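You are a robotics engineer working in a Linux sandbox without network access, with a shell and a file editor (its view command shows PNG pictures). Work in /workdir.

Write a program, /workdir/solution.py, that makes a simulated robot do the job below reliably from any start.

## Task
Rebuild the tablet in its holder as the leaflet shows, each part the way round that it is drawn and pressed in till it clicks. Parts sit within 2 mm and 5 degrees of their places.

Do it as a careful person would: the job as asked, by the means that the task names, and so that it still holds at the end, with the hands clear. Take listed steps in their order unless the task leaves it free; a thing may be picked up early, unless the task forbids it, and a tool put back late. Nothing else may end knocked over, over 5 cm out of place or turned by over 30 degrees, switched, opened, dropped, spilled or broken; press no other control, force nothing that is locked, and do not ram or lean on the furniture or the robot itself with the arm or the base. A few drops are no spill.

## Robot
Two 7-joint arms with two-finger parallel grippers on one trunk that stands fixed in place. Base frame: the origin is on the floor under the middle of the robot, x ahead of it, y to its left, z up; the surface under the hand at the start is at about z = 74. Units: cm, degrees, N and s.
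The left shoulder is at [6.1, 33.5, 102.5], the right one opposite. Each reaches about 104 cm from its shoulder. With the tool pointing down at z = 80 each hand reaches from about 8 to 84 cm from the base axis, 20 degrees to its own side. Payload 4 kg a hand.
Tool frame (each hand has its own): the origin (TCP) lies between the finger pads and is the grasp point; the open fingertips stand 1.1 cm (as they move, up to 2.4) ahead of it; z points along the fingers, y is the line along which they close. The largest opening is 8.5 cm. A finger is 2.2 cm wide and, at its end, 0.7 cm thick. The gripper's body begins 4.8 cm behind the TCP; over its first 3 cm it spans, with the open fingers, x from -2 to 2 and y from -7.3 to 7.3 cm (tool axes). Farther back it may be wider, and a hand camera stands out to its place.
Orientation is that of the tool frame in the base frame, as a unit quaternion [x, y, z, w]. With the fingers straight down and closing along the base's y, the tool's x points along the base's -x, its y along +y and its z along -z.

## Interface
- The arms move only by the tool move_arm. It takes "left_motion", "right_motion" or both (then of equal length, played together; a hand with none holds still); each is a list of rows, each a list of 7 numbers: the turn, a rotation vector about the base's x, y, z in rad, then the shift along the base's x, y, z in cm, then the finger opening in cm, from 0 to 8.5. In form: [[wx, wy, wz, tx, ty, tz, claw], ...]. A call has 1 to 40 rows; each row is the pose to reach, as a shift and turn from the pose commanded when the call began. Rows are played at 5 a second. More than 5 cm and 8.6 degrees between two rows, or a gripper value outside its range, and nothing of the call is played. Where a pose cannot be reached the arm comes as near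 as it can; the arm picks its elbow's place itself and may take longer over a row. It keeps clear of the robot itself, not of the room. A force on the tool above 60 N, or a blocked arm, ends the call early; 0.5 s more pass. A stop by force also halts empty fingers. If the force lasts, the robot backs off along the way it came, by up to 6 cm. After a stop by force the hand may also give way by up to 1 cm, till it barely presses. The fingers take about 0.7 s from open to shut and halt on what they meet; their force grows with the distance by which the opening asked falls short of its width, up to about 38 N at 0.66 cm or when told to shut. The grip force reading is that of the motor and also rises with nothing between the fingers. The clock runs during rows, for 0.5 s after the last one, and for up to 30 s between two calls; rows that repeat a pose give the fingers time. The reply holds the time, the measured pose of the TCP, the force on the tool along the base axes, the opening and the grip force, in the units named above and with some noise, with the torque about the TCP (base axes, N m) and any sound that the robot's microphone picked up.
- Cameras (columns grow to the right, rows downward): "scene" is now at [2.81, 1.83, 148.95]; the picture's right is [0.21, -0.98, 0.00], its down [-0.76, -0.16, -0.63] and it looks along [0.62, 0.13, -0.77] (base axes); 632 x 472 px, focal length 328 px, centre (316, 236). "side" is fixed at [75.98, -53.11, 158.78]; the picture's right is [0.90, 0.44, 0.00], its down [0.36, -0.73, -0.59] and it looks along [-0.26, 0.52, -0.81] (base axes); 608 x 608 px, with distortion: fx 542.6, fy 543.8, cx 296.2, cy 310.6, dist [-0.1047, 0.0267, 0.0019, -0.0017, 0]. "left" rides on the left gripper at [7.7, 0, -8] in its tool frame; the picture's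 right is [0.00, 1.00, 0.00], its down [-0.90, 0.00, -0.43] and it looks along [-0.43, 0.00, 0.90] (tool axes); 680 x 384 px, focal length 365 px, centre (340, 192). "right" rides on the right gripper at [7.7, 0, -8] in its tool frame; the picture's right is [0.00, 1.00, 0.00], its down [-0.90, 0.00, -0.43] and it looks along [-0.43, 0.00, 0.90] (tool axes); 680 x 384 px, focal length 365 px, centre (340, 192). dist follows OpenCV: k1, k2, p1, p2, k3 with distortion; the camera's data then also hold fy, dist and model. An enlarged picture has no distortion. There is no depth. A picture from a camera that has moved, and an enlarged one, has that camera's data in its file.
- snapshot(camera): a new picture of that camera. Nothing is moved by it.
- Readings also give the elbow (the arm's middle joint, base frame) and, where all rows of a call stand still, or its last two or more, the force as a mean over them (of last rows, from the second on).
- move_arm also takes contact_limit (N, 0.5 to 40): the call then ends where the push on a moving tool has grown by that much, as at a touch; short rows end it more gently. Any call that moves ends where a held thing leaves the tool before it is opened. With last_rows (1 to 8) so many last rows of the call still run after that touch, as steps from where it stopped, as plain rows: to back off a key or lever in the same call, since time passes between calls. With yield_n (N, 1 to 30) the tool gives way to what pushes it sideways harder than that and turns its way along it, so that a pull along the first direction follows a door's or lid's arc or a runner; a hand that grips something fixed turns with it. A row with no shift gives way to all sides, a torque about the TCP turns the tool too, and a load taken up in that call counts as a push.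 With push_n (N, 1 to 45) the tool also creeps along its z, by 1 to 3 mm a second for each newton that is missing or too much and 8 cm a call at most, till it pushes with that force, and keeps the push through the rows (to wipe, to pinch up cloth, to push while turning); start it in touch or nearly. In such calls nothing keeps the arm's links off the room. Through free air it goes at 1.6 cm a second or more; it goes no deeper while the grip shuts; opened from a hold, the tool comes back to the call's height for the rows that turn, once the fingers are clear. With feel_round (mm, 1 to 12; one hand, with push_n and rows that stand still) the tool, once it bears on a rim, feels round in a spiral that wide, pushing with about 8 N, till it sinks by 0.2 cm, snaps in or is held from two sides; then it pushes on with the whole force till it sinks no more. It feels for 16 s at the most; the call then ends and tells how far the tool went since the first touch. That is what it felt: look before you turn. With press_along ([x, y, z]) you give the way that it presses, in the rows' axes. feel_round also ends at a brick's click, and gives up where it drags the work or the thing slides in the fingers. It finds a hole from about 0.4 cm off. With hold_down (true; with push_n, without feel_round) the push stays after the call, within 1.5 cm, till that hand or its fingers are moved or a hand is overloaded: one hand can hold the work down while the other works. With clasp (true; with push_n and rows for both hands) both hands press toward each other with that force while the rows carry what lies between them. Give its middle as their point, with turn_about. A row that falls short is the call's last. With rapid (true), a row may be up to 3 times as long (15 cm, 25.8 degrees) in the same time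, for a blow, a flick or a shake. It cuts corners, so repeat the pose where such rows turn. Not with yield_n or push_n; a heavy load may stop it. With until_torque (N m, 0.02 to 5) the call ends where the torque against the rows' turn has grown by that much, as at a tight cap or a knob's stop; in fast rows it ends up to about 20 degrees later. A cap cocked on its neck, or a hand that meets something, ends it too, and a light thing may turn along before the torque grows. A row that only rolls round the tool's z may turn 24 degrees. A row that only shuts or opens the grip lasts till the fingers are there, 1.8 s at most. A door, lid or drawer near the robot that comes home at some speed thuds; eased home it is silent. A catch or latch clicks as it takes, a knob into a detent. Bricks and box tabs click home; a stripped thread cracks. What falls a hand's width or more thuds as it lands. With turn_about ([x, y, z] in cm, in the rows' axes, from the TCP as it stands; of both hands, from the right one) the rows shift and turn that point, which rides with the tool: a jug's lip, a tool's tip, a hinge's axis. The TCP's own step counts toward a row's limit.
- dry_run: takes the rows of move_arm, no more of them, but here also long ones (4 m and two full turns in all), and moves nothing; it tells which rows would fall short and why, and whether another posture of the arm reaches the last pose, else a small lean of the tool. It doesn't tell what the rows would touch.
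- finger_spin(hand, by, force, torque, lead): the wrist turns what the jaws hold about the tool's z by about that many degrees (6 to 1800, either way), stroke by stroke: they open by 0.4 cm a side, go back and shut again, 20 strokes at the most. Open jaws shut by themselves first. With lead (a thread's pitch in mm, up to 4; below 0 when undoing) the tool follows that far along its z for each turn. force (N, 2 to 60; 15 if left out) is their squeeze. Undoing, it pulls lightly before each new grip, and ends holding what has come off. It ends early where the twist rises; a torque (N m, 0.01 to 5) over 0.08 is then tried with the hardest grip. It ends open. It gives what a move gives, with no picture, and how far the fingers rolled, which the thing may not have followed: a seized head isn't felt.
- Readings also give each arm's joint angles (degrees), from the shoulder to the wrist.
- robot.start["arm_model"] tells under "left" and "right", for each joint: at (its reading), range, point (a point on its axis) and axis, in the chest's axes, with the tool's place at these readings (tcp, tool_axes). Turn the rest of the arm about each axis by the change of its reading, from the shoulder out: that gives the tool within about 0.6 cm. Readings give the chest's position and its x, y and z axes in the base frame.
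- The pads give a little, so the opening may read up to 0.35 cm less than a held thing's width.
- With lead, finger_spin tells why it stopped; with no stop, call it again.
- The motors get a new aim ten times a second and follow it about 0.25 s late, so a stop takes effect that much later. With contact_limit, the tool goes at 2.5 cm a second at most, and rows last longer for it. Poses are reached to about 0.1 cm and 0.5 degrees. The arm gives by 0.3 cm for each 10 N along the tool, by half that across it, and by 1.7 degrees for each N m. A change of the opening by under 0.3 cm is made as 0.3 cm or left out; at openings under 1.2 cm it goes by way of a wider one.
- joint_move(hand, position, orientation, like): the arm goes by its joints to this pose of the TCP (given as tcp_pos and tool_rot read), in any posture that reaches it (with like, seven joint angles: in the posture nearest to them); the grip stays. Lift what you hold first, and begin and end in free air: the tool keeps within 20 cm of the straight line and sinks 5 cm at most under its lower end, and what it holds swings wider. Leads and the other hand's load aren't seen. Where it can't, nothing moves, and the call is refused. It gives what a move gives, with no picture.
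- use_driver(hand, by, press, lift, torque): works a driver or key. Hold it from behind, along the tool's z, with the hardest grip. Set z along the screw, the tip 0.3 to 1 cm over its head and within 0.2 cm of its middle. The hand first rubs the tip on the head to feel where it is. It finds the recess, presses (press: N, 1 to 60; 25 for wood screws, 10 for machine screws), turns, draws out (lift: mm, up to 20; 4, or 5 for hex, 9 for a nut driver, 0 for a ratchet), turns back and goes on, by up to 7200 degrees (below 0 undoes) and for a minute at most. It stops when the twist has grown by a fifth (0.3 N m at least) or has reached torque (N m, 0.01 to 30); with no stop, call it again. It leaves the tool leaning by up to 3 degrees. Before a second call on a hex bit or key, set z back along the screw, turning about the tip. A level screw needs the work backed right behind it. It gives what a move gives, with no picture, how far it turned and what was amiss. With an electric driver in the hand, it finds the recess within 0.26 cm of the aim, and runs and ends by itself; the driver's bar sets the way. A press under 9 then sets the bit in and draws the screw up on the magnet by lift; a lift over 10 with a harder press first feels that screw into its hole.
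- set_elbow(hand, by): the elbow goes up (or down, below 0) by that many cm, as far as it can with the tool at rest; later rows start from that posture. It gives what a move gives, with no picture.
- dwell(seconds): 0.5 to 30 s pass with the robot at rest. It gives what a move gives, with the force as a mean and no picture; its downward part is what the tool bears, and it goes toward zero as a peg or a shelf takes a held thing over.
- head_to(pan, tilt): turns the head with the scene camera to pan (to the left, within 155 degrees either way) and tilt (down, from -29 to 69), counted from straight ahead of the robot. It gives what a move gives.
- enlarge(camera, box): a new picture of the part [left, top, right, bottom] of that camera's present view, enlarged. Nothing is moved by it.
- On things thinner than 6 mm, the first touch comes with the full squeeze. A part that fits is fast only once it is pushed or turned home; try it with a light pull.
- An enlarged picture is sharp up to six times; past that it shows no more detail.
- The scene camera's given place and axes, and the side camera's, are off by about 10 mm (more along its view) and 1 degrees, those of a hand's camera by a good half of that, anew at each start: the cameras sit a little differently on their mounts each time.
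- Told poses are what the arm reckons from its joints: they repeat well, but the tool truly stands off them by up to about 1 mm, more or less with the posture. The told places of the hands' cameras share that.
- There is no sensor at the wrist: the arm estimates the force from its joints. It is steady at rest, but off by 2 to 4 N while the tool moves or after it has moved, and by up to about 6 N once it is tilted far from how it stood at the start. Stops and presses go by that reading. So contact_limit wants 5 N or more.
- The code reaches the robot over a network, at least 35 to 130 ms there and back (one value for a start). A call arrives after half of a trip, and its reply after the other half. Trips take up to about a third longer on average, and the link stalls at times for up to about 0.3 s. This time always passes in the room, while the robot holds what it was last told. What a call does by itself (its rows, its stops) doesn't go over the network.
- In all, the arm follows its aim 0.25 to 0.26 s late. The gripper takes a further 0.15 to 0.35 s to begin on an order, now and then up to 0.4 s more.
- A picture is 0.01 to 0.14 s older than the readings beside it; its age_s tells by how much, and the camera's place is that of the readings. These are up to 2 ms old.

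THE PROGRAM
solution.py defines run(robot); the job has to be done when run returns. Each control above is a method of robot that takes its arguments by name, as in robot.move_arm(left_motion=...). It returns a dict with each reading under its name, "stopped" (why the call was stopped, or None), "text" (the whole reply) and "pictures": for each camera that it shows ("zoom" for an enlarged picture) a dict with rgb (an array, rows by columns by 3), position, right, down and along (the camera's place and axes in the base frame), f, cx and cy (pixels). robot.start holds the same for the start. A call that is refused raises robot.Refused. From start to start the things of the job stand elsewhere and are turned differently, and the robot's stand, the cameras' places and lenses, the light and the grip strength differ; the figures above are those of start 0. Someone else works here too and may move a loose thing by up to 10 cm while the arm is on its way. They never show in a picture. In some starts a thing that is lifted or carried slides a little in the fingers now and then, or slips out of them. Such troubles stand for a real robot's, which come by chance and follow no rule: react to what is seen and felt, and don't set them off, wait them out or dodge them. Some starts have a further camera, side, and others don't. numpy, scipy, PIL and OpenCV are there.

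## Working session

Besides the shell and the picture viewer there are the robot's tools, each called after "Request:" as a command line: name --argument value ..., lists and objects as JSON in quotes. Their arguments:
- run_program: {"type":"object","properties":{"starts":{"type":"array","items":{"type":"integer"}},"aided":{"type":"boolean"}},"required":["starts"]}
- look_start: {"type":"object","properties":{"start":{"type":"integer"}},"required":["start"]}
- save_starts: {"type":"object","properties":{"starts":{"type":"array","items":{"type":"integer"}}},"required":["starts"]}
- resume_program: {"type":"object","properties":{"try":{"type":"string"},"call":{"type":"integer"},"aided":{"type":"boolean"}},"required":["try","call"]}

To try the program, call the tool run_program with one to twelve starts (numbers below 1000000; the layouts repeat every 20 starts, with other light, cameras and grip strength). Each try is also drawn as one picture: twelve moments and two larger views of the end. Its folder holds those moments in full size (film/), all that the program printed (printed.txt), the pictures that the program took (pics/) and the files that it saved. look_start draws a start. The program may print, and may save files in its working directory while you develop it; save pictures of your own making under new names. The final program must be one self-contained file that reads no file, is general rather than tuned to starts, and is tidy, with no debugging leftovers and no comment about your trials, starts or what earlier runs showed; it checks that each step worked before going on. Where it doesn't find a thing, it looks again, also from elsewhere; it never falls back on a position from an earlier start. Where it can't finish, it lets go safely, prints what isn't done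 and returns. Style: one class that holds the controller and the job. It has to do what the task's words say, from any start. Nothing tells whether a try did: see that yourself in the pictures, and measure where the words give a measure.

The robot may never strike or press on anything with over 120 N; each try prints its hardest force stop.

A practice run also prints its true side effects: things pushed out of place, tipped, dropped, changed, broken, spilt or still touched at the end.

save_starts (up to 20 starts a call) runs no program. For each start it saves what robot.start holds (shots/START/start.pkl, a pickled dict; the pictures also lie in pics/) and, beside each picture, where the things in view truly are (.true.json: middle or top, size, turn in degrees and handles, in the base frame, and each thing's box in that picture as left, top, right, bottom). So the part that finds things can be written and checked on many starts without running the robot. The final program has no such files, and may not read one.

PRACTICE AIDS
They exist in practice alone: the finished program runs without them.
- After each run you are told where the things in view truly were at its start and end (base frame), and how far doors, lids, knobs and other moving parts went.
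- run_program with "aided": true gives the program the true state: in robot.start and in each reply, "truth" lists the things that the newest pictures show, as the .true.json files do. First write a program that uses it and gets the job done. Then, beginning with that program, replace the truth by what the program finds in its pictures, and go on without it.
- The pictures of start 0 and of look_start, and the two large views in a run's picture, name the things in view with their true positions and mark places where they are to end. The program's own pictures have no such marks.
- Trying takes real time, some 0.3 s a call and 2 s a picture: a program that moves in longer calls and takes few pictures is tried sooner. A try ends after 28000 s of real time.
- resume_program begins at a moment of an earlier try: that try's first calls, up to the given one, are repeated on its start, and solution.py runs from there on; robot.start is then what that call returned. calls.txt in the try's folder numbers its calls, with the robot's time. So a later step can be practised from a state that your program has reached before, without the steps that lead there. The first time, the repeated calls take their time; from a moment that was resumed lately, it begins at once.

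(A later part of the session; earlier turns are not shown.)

View /workdir/dev/a.png

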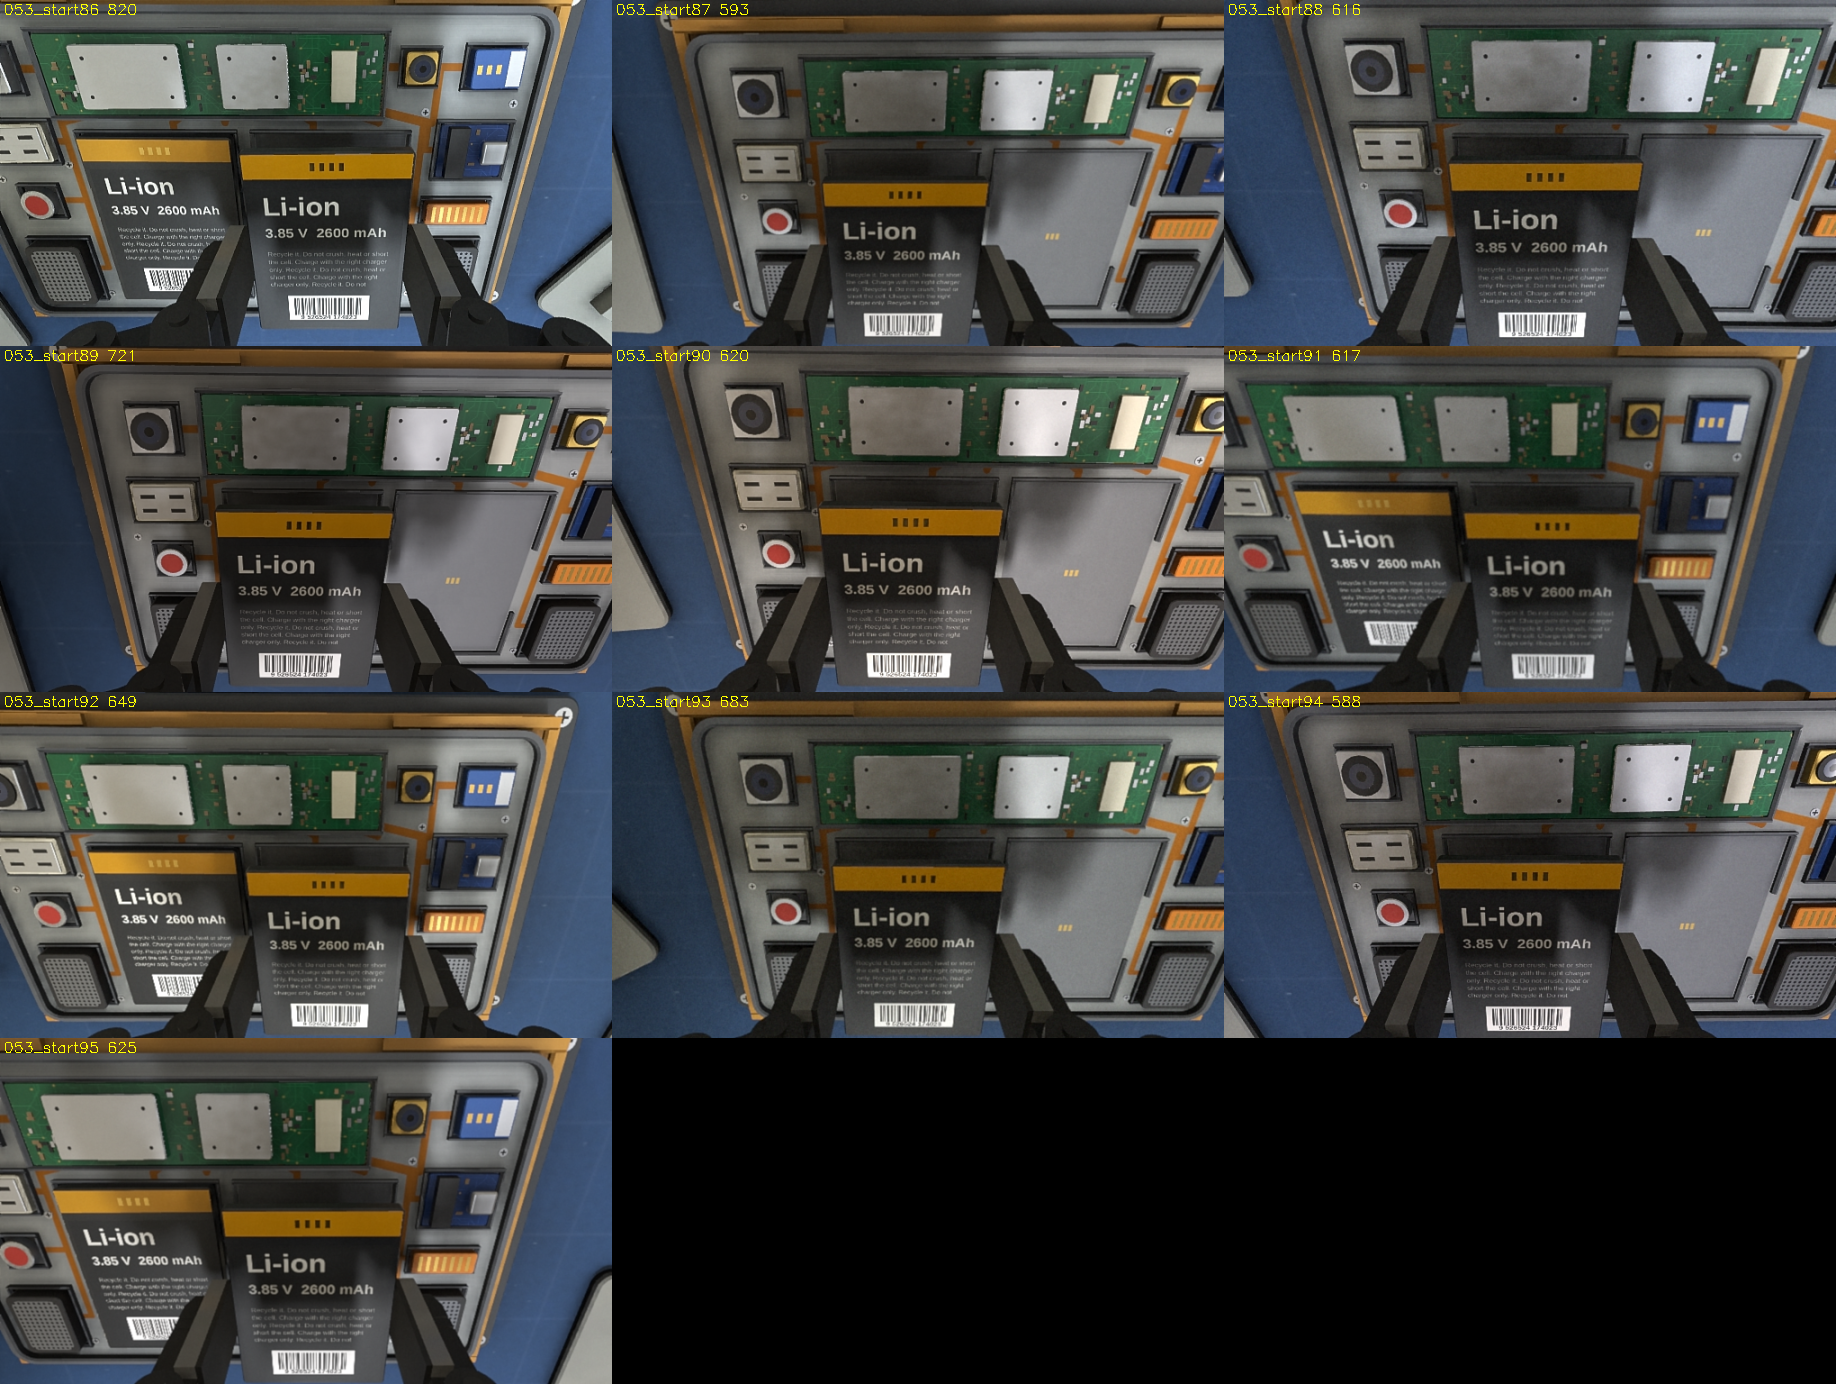

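Request:
run_program --starts '[96,97,98,99,100,102,103,104,105,107]'

```text
start 96: the program ran to its end; ended at 1058 s after 744 calls; force stops 0; side effects: none; picture: runs/054_start96/film.png
truly, at the start (base frame, cm): main board middle [62.3, 39.1, 75.7], turned -101.0 degrees; large camera middle [59.4, -9.0, 75.8], turned -110.0 degrees; small camera middle [50.8, -18.1, 75.8], turned -110.0 degrees; card reader middle [54.5, -25.1, 75.7], turned -14.0 degrees; vibration motor middle [47.1, -11.1, 75.7], turned -105.0 degrees; headphone socket middle [54.0, -7.4, 75.8], turned -104.0 degrees; charging board middle [45.4, -16.5, 75.7], turned -105.0 degrees; antenna module middle [57.8, -14.4, 75.7], turned -17.0 degrees; loudspeaker middle [48.7, -5.7, 75.8], turned -106.0 degrees; loudspeaker middle [43.8, -21.8, 75.8], turned -104.0 degrees; tablet battery middle [54.8, 45.5, 75.7], turned -100.0 degrees; tablet battery middle [52.9, 36.1, 75.7], turned -100.0 degrees; wide shield middle [56.1, -19.7, 75.7], turned -16.0 degrees; small shield middle [49.1, -23.5, 75.7], turned -110.0 degrees; back cover middle [71.1, -23.8, 77.0], turned -89.0 degrees; camera window middle [52.4, -12.7, 75.7], turned -109.0 degrees
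truly, at the end (base frame, cm): main board middle [64.2, 12.8, 76.2], turned -90.0 degrees; large camera middle [64.4, 20.0, 76.3], turned -89.0 degrees; small camera middle [64.5, 6.0, 76.2], turned -90.0 degrees; card reader middle [61.9, 20.0, 76.2], turned -89.0 degrees; vibration motor middle [59.5, 20.0, 76.2], turned -85.0 degrees; headphone socket middle [64.5, 3.6, 76.2], turned -89.0 degrees; charging board middle [61.6, 3.8, 76.2], turned -90.0 degrees; antenna module middle [59.1, 4.0, 76.2], turned -90.0 degrees; loudspeaker middle [56.2, 20.0, 76.3], turned -90.0 degrees; loudspeaker middle [56.2, 4.0, 76.3], turned -90.0 degrees; tablet battery middle [58.5, 8.9, 76.2], turned -90.0 degrees; tablet battery middle [58.5, 15.1, 76.2], turned -90.0 degrees; wide shield middle [64.2, 15.4, 76.3], turned -90.0 degrees; small shield middle [64.2, 11.4, 76.3], turned -91.0 degrees; back cover middle [60.0, 12.0, 76.6], turned -90.0 degrees; camera window middle [64.4, 20.0, 77.0], turned -88.0 degrees
wide shield: the left arm stopped: stopped in row 4 (left hand): the held thing left the tool; the commanded pose is now the measured one
The tablet is rebuilt.

start 97: the program ran to its end; ended at 1106 s after 780 calls; force stops 0; side effects: none; picture: runs/054_start97/film.png
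truly, at the start (base frame, cm): main board middle [63.4, 33.2, 75.7], turned -102.0 degrees; large camera middle [65.9, -15.3, 75.8], turned -126.0 degrees; small camera middle [55.1, -21.6, 75.8], turned -126.0 degrees; card reader middle [56.7, -29.4, 75.7], turned -30.0 degrees; vibration motor middle [53.4, -13.9, 75.7], turned -121.0 degrees; headphone socket middle [61.2, -12.2, 75.8], turned -120.0 degrees; charging board middle [50.4, -18.6, 75.7], turned -121.0 degrees; antenna module middle [62.8, -20.0, 75.7], turned -34.0 degrees; loudspeaker middle [56.5, -9.2, 75.8], turned -122.0 degrees; loudspeaker middle [47.3, -23.3, 75.8], turned -120.0 degrees; tablet battery middle [56.1, 39.8, 75.7], turned -101.0 degrees; tablet battery middle [54.0, 30.4, 75.7], turned -101.0 degrees; wide shield middle [59.8, -24.7, 75.7], turned -32.0 degrees; small shield middle [52.0, -26.3, 75.7], turned -126.0 degrees; back cover middle [79.1, -18.5, 77.0], turned -92.0 degrees; camera window middle [58.1, -16.9, 75.7], turned -126.0 degrees
truly, at the end (base frame, cm): main board middle [69.2, 7.8, 76.2], turned -90.0 degrees; large camera middle [69.4, 15.0, 76.3], turned -90.0 degrees; small camera middle [69.5, 1.0, 76.2], turned -91.0 degrees; card reader middle [66.9, 15.0, 76.2], turned -90.0 degrees; vibration motor middle [64.5, 15.0, 76.2], turned -90.0 degrees; charging board middle [66.6, -1.2, 76.2], turned -91.0 degrees; antenna module middle [64.1, -1.0, 76.2], turned -91.0 degrees; loudspeaker middle [61.2, 15.0, 76.3], turned -90.0 degrees; loudspeaker middle [61.2, -1.0, 76.3], turned -91.0 degrees; tablet battery middle [63.5, 3.9, 76.2], turned -91.0 degrees; tablet battery middle [63.5, 10.1, 76.2], turned -90.0 degrees; wide shield middle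 [69.2, 10.4, 76.3], turned -90.0 degrees; small shield middle [69.2, 6.4, 76.3], turned -90.0 degrees; back cover middle [65.0, 7.0, 76.6], turned -90.0 degrees; camera window middle [69.4, 15.0, 77.0], turned -90.0 degrees; stand plate middle [62.8, 7.0, 77.0], turned -90.0 degrees
wide shield: the right arm stopped: stopped in row 6 (right hand): the held thing left the tool; the commanded pose is now the measured one
The tablet is rebuilt.

start 98: the program ran to its end; ended at 934 s after 723 calls; force stops 0; side effects: none; picture: runs/054_start98/film.png
truly, at the start (base frame, cm): main board middle [69.4, 29.7, 75.7], turned -98.0 degrees; large camera middle [67.1, -20.5, 75.8], turned -91.0 degrees; small camera middle [61.8, -31.9, 75.8], turned -91.0 degrees; card reader middle [67.5, -37.3, 75.7], turned 5.0 degrees; vibration motor middle [56.0, -26.5, 75.7], turned -87.0 degrees; headphone socket middle [61.5, -20.7, 75.8], turned -86.0 degrees; charging board middle [56.2, -32.0, 75.7], turned -87.0 degrees; antenna module middle [67.2, -26.1, 75.7], turned 1.0 degrees; loudspeaker middle [55.9, -20.9, 75.8], turned -87.0 degrees; loudspeaker middle [56.3, -37.6, 75.8], turned -85.0 degrees; tablet battery middle [61.5, 35.7, 75.7], turned -97.0 degrees; tablet battery middle [60.2, 26.2, 75.7], turned -97.0 degrees; wide shield middle [67.4, -31.7, 75.7], turned 2.0 degrees; small shield middle [61.9, -37.5, 75.7], turned -91.0 degrees; back cover middle [80.5, -29.5, 77.0], turned -79.0 degrees; camera window middle [61.6, -26.3, 75.7], turned -91.0 degrees
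truly, at the end (base frame, cm): main board middle [64.2, 2.8, 76.2], turned -90.0 degrees; large camera middle [64.4, 10.0, 76.3], turned -90.0 degrees; small camera middle [64.5, -4.0, 76.2], turned -90.0 degrees; card reader middle [61.9, 10.0, 76.2], turned -90.0 degrees; charging board middle [61.6, -6.2, 76.2], turned -90.0 degrees; antenna module middle [59.1, -6.0, 76.2], turned -89.0 degrees; loudspeaker middle [56.2, 10.0, 76.3], turned -89.0 degrees; tablet battery middle [58.5, -1.1, 76.2], turned -90.0 degrees; tablet battery middle [58.5, 5.1, 76.2], turned -90.0 degrees; wide shield middle [64.2, 5.4, 76.3], turned -90.0 degrees; small shield middle [64.2, 1.4, 76.3], turned -90.0 degrees; back cover middle [60.0, 2.0, 76.6], turned -90.0 degrees; camera window middle [64.4, 10.0, 77.0], turned -89.0 degrees; stand plate middle [57.8, 2.0, 77.0], turned -90.0 degrees; parts board middle [61.2, 30.9, 74.7], turned -98.0 degrees; parts board middle [63.6, -29.1, 74.9], turned -85.0 degrees
The tablet is rebuilt.

start 99: the program ran to its end; ended at 992 s after 739 calls; force stops 0; side effects: none; picture: runs/054_start99/film.png
truly, at the start (base frame, cm): main board middle [65.3, 39.6, 75.7], turned -63.0 degrees; large camera middle [60.6, -13.7, 75.8], turned -90.0 degrees; small camera middle [55.7, -25.2, 75.8], turned -90.0 degrees; card reader middle [61.6, -30.5, 75.7], turned 6.0 degrees; vibration motor middle [49.8, -19.9, 75.7], turned -85.0 degrees; headphone socket middle [55.0, -14.0, 75.8], turned -84.0 degrees; charging board middle [50.1, -25.5, 75.7], turned -85.0 degrees; antenna module middle [60.9, -19.3, 75.7], turned 3.0 degrees; loudspeaker middle [49.5, -14.3, 75.8], turned -86.0 degrees; loudspeaker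 middle [50.4, -31.1, 75.8], turned -84.0 degrees; tablet battery middle [55.4, 40.0, 75.7], turned -62.0 degrees; tablet battery middle [59.7, 31.5, 75.7], turned -62.0 degrees; wide shield middle [61.3, -24.9, 75.7], turned 4.0 degrees; small shield middle [56.0, -30.8, 75.7], turned -90.0 degrees; back cover middle [84.3, -13.9, 77.0], turned -73.0 degrees; camera window middle [55.4, -19.6, 75.7], turned -89.0 degrees
truly, at the end (base frame, cm): main board middle [64.2, 7.8, 76.2], turned -90.0 degrees; large camera middle [64.4, 15.0, 76.3], turned -90.0 degrees; card reader middle [61.9, 15.0, 76.2], turned -90.0 degrees; headphone socket middle [64.5, -1.4, 76.2], turned -91.0 degrees; charging board middle [61.6, -1.2, 76.2], turned -90.0 degrees; antenna module middle [59.1, -1.0, 76.2], turned -90.0 degrees; loudspeaker middle [56.2, 15.0, 76.3], turned -90.0 degrees; loudspeaker middle [56.2, -1.0, 76.3], turned -91.0 degrees; tablet battery middle [58.5, 3.9, 76.2], turned -90.0 degrees; tablet battery middle [58.5, 10.1, 76.2], turned -90.0 degrees; wide shield middle [64.2, 10.4, 76.3], turned -90.0 degrees; small shield middle [64.2, 6.4, 76.3], turned -90.0 degrees; back cover middle [60.0, 7.0, 76.6], turned -90.0 degrees; camera window middle [64.4, 15.0, 77.0], turned -90.0 degrees; stand plate middle [57.8, 7.0, 77.0], turned -90.0 degrees; parts board middle [57.9, 35.9, 74.7], turned -63.0 degrees
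The tablet is rebuilt.

start 100: the program ran to its end; ended at 1029 s after 745 calls; force stops 0; side effects: none; picture: runs/054_start100/film.png
truly, at the start (base frame, cm): main board middle [59.0, 38.5, 75.7], turned -80.0 degrees; large camera middle [65.0, -5.4, 75.8], turned -91.0 degrees; small camera middle [59.6, -16.7, 75.8], turned -92.0 degrees; card reader middle [65.4, -22.2, 75.7], turned 5.0 degrees; vibration motor middle [53.9, -11.3, 75.7], turned -87.0 degrees; headphone socket middle [59.4, -5.5, 75.8], turned -86.0 degrees; charging board middle [54.0, -16.9, 75.7], turned -87.0 degrees; antenna module middle [65.1, -11.0, 75.7], turned 1.0 degrees; loudspeaker middle [53.8, -5.7, 75.8], turned -88.0 degrees; loudspeaker middle [54.2, -22.5, 75.8], turned -85.0 degrees; tablet battery middle [49.7, 41.8, 75.7], turned -79.0 degrees; tablet battery middle [51.3, 32.3, 75.7], turned -79.0 degrees; wide shield middle [65.2, -16.6, 75.7], turned 2.0 degrees; small shield middle [59.8, -22.3, 75.7], turned -92.0 degrees; back cover middle [82.5, -14.1, 77.0], turned -96.0 degrees; camera window middle [59.5, -11.1, 75.7], turned -91.0 degrees
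truly, at the end (base frame, cm): main board middle [64.2, 12.8, 76.2], turned -90.0 degrees; large camera middle [64.4, 20.0, 76.3], turned -89.0 degrees; small camera middle [64.5, 6.0, 76.2], turned -89.0 degrees; card reader middle [61.9, 20.0, 76.2], turned -89.0 degrees; vibration motor middle [59.5, 20.0, 76.2], turned -91.0 degrees; headphone socket middle [64.5, 3.6, 76.2], turned -89.0 degrees; charging board middle [61.6, 3.8, 76.2], turned -89.0 degrees; antenna module middle [59.1, 4.0, 76.2], turned -89.0 degrees; loudspeaker middle [56.2, 4.0, 76.3], turned -90.0 degrees; loudspeaker middle [56.2, 20.0, 76.3], turned -90.0 degrees; tablet battery middle [58.5, 8.9, 76.2], turned -90.0 degrees; tablet battery middle [58.5, 15.1, 76.2], turned -90.0 degrees; wide shield middle [64.2, 15.4, 76.3], turned -90.0 degrees; small shield middle [64.2, 11.4, 76.3], turned -91.0 degrees; back cover middle [60.0, 12.0, 76.6], turned -90.0 degrees; camera window middle [64.4, 20.0, 77.0], turned -88.0 degrees
The tablet is rebuilt.

start 102: the program ran to its end; ended at 958 s after 720 calls; force stops 0; side effects: none; picture: runs/054_start102/film.png
truly, at the start (base frame, cm): main board middle [60.8, 27.7, 75.7], turned -87.0 degrees; large camera middle [58.1, -18.1, 75.8], turned -100.0 degrees; small camera middle [51.1, -28.5, 75.8], turned -100.0 degrees; card reader middle [56.0, -34.8, 75.7], turned -4.0 degrees; vibration motor middle [46.3, -22.2, 75.7], turned -96.0 degrees; headphone socket middle [52.6, -17.4, 75.8], turned -95.0 degrees; charging board middle [45.6, -27.8, 75.7], turned -96.0 degrees; antenna module middle [57.4, -23.7, 75.7], turned -8.0 degrees; loudspeaker middle [47.0, -16.7, 75.8], turned -96.0 degrees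; loudspeaker middle [44.9, -33.3, 75.8], turned -94.0 degrees; tablet battery middle [52.0, 32.1, 75.7], turned -86.0 degrees; tablet battery middle [52.4, 22.5, 75.7], turned -86.0 degrees; wide shield middle [56.7, -29.2, 75.7], turned -7.0 degrees; small shield middle [50.4, -34.1, 75.7], turned -100.0 degrees; back cover middle [82.1, -26.7, 77.0], turned -102.0 degrees; camera window middle [51.9, -23.0, 75.7], turned -100.0 degrees
truly, at the end (base frame, cm): main board middle [64.2, 2.9, 76.2], turned -90.0 degrees; large camera middle [64.4, 10.1, 76.3], turned -89.0 degrees; small camera middle [64.5, -3.9, 76.2], turned -89.0 degrees; card reader middle [61.9, 10.1, 76.2], turned -89.0 degrees; vibration motor middle [59.5, 10.1, 76.2], turned -91.0 degrees; headphone socket middle [64.5, -6.3, 76.2], turned -91.0 degrees; charging board middle [61.6, -6.1, 76.2], turned -90.0 degrees; antenna module middle [59.1, -5.9, 76.2], turned -89.0 degrees; loudspeaker middle [56.2, 10.1, 76.3], turned -90.0 degrees; loudspeaker middle [56.2, -5.9, 76.3], turned -89.0 degrees; tablet battery middle [58.5, -1.0, 76.2], turned -90.0 degrees; tablet battery middle [58.5, 5.2, 76.2], turned -90.0 degrees; wide shield middle [64.2, 5.5, 76.3], turned -90.0 degrees; small shield middle [64.2, 1.5, 76.3], turned -90.0 degrees; back cover middle [60.0, 2.1, 76.6], turned -90.0 degrees; camera window middle [64.4, 10.1, 77.0], turned -89.0 degrees
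The tablet is rebuilt.

start 103: the program ran to its end; ended at 1101 s after 788 calls; force stops 0; side effects: none; picture: runs/054_start103/film.png
truly, at the start (base frame, cm): main board middle [68.0, 34.3, 75.7], turned -115.0 degrees; large camera middle [71.6, -17.3, 75.8], turned -115.0 degrees; small camera middle [62.2, -25.5, 75.8], turned -115.0 degrees; card reader middle [65.3, -32.8, 75.7], turned -19.0 degrees; vibration motor middle [59.1, -18.3, 75.7], turned -110.0 degrees; headphone socket middle [66.4, -15.2, 75.8], turned -109.0 degrees; charging board middle [57.0, -23.4, 75.7], turned -110.0 degrees; antenna module middle [69.5, -22.5, 75.7], turned -23.0 degrees; loudspeaker middle [61.2, -13.1, 75.8], turned -111.0 degrees; loudspeaker middle [54.9, -28.6, 75.8], turned -109.0 degrees; tablet battery middle [62.3, 42.3, 75.7], turned -114.0 degrees; tablet battery middle [58.2, 33.6, 75.7], turned -114.0 degrees; wide shield middle [67.4, -27.6, 75.7], turned -21.0 degrees; small shield middle [60.1, -30.7, 75.7], turned -115.0 degrees; back cover middle [86.9, -15.6, 77.0], turned -90.0 degrees; camera window middle [64.3, -20.4, 75.7], turned -115.0 degrees
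truly, at the end (base frame, cm): main board middle [69.2, 7.8, 76.2], turned -90.0 degrees; large camera middle [69.4, 15.0, 76.3], turned -89.0 degrees; small camera middle [69.5, 1.0, 76.2], turned -88.0 degrees; card reader middle [66.9, 15.0, 76.2], turned -89.0 degrees; vibration motor middle [64.5, 15.0, 76.2], turned -116.0 degrees; headphone socket middle [69.5, -1.4, 76.2], turned -92.0 degrees; charging board middle [66.6, -1.2, 76.2], turned -88.0 degrees; antenna module middle [64.1, -1.0, 76.2], turned -89.0 degrees; loudspeaker middle [61.2, -1.0, 76.3], turned -90.0 degrees; loudspeaker middle [61.2, 15.0, 76.3], turned -89.0 degrees; tablet battery middle [63.5, 3.9, 76.2], turned -90.0 degrees; tablet battery middle [63.5, 10.1, 76.2], turned -90.0 degrees; wide shield middle [69.2, 10.4, 76.3], turned -90.0 degrees; small shield middle [69.2, 6.4, 76.3], turned -90.0 degrees; back cover middle [65.0, 7.0, 76.6], turned -90.0 degrees; camera window middle [69.4, 15.0, 77.0], turned -89.0 degrees
The tablet is rebuilt.

start 104: the program ran to its end; ended at 1009 s after 770 calls; force stops 0; side effects: none; picture: runs/054_start104/film.png
truly, at the start (base frame, cm): main board middle [67.8, 30.0, 75.7], turned -75.0 degrees; large camera middle [50.1, -20.5, 75.8], turned -62.0 degrees; small camera middle [51.1, -33.0, 75.8], turned -62.0 degrees; card reader middle [58.8, -34.9, 75.7], turned 34.0 degrees; vibration motor middle [43.4, -31.1, 75.7], turned -57.0 degrees; headphone socket middle [45.3, -23.4, 75.8], turned -56.0 degrees; charging board middle [46.3, -35.8, 75.7], turned -57.0 degrees; antenna module middle [53.0, -25.3, 75.7], turned 31.0 degrees; loudspeaker middle [40.5, -26.3, 75.8], turned -58.0 degrees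; loudspeaker middle [49.2, -40.6, 75.8], turned -56.0 degrees; tablet battery middle [58.2, 32.3, 75.7], turned -74.0 degrees; tablet battery middle [60.7, 23.1, 75.7], turned -73.0 degrees; wide shield middle [55.9, -30.1, 75.7], turned 32.0 degrees; small shield middle [54.0, -37.8, 75.7], turned -62.0 degrees; back cover middle [77.6, -30.0, 77.0], turned -116.0 degrees; camera window middle [48.2, -28.2, 75.7], turned -61.0 degrees
truly, at the end (base frame, cm): main board middle [64.2, -2.2, 76.2], turned -90.0 degrees; large camera middle [64.4, 5.0, 76.3], turned -91.0 degrees; small camera middle [64.5, -9.0, 76.2], turned -90.0 degrees; card reader middle [61.9, 5.0, 76.2], turned -90.0 degrees; vibration motor middle [59.5, 5.0, 76.2], turned -91.0 degrees; headphone socket middle [64.5, -11.4, 76.2], turned -90.0 degrees; charging board middle [61.6, -11.2, 76.2], turned -89.0 degrees; antenna module middle [59.1, -11.0, 76.2], turned -90.0 degrees; loudspeaker middle [56.2, -11.0, 76.3], turned -89.0 degrees; loudspeaker middle [56.2, 5.0, 76.3], turned -90.0 degrees; tablet battery middle [58.5, -6.1, 76.2], turned -90.0 degrees; tablet battery middle [58.5, 0.1, 76.2], turned -90.0 degrees; wide shield middle [64.2, 0.4, 76.3], turned -90.0 degrees; small shield middle [64.2, -3.6, 76.3], turned -91.0 degrees; back cover middle [60.0, -3.0, 76.6], turned -90.0 degrees; camera window middle [64.4, 5.0, 77.0], turned -90.0 degrees
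loudspeaker: the right arm stopped: stopped in row 5 (right hand): the held thing left the tool; the commanded pose is now the measured one
The tablet is rebuilt.

start 105: the program ran to its end; ended at 1110 s after 777 calls; force stops 0; side effects: none; picture: runs/054_start105/film.png
truly, at the start (base frame, cm): main board middle [72.7, 27.3, 75.7], turned -88.0 degrees; large camera middle [68.2, -21.5, 75.8], turned -91.0 degrees; small camera middle [62.9, -32.8, 75.8], turned -92.0 degrees; card reader middle [68.6, -38.3, 75.7], turned 5.0 degrees; vibration motor middle [57.2, -27.3, 75.7], turned -87.0 degrees; headphone socket middle [62.6, -21.6, 75.8], turned -86.0 degrees; charging board middle [57.3, -32.9, 75.7], turned -87.0 degrees; antenna module middle [68.4, -27.1, 75.7], turned 1.0 degrees; loudspeaker middle [57.0, -21.7, 75.8], turned -88.0 degrees; loudspeaker middle [57.4, -38.5, 75.8], turned -85.0 degrees; tablet battery middle [64.0, 31.8, 75.7], turned -87.0 degrees; tablet battery middle [64.3, 22.2, 75.7], turned -87.0 degrees; wide shield middle [68.5, -32.7, 75.7], turned 2.0 degrees; small shield middle [63.0, -38.4, 75.7], turned -92.0 degrees; back cover middle [85.7, -28.0, 77.0], turned -85.0 degrees; camera window middle [62.8, -27.2, 75.7], turned -91.0 degrees
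truly, at the end (base frame, cm): main board middle [69.2, -2.2, 76.2], turned -90.0 degrees; large camera middle [69.4, 5.0, 76.3], turned -90.0 degrees; small camera middle [69.5, -9.0, 76.2], turned -90.0 degrees; card reader middle [66.9, 5.0, 76.2], turned -90.0 degrees; vibration motor middle [64.5, 5.0, 76.2], turned -90.0 degrees; headphone socket middle [69.5, -11.4, 76.2], turned -88.0 degrees; charging board middle [66.6, -11.2, 76.2], turned -90.0 degrees; antenna module middle [64.1, -11.0, 76.2], turned -90.0 degrees; loudspeaker middle [61.2, -11.0, 76.3], turned -90.0 degrees; loudspeaker middle [61.2, 5.0, 76.3], turned -90.0 degrees; tablet battery middle [63.5, -6.1, 76.2], turned -90.0 degrees; tablet battery middle [63.5, 0.1, 76.2], turned -90.0 degrees; wide shield middle [69.2, 0.4, 76.3], turned -90.0 degrees; small shield middle [69.2, -3.6, 76.3], turned -90.0 degrees; back cover middle [65.0, -3.0, 76.6], turned -90.0 degrees; camera window middle [69.4, 5.0, 77.0], turned -89.0 degrees
loudspeaker: the right arm stopped: stopped in row 12 (right hand): the held thing left the tool; the commanded pose is now the measured one
camera window: the right arm stopped: stopped in row 12 (right hand): the held thing left the tool; the commanded pose is now the measured one
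The tablet is rebuilt.

start 107: the program ran to its end; ended at 987 s after 754 calls; force stops 0; side effects: none; picture: runs/054_start107/film.png
truly, at the start (base frame, cm): main board middle [72.1, 28.0, 75.7], turned -94.0 degrees; large camera middle [57.4, -18.7, 75.8], turned -61.0 degrees; small camera middle [58.4, -31.2, 75.8], turned -62.0 degrees; card reader middle [66.1, -33.0, 75.7], turned 35.0 degrees; vibration motor middle [50.7, -29.3, 75.7], turned -57.0 degrees; headphone socket middle [52.6, -21.6, 75.8], turned -56.0 degrees; charging board middle [53.7, -34.1, 75.7], turned -57.0 degrees; antenna module middle [60.3, -23.5, 75.7], turned 31.0 degrees; loudspeaker middle [47.8, -24.5, 75.8], turned -58.0 degrees; loudspeaker middle [56.6, -38.9, 75.8], turned -55.0 degrees; tablet battery middle [63.9, 33.4, 75.7], turned -92.0 degrees; tablet battery middle [63.3, 23.8, 75.7], turned -92.0 degrees; wide shield middle [63.2, -28.3, 75.7], turned 32.0 degrees; small shield middle [61.4, -36.0, 75.7], turned -61.0 degrees; back cover middle [85.7, -23.4, 77.0], turned -73.0 degrees; camera window middle [55.5, -26.4, 75.7], turned -61.0 degrees
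truly, at the end (base frame, cm): main board middle [64.2, 2.9, 76.2], turned -90.0 degrees; large camera middle [64.4, 10.1, 76.3], turned -91.0 degrees; small camera middle [64.5, -3.9, 76.2], turned -91.0 degrees; card reader middle [61.9, 10.1, 76.2], turned -90.0 degrees; vibration motor middle [59.5, 10.1, 76.2], turned -83.0 degrees; headphone socket middle [64.5, -6.3, 76.2], turned -90.0 degrees; charging board middle [61.6, -6.1, 76.2], turned -90.0 degrees; antenna module middle [59.1, -5.9, 76.2], turned -90.0 degrees; loudspeaker middle [56.2, -5.9, 76.3], turned -90.0 degrees; loudspeaker middle [56.2, 10.1, 76.3], turned -91.0 degrees; tablet battery middle [58.5, -1.0, 76.2], turned -90.0 degrees; tablet battery middle [58.5, 5.2, 76.2], turned -90.0 degrees; wide shield middle [64.2, 5.5, 76.3], turned -90.0 degrees; small shield middle [64.2, 1.5, 76.3], turned -90.0 degrees; back cover middle [60.0, 2.1, 76.6], turned -90.0 degrees; camera window middle [64.4, 10.1, 77.0], turned -90.0 degrees
The tablet is rebuilt.
```

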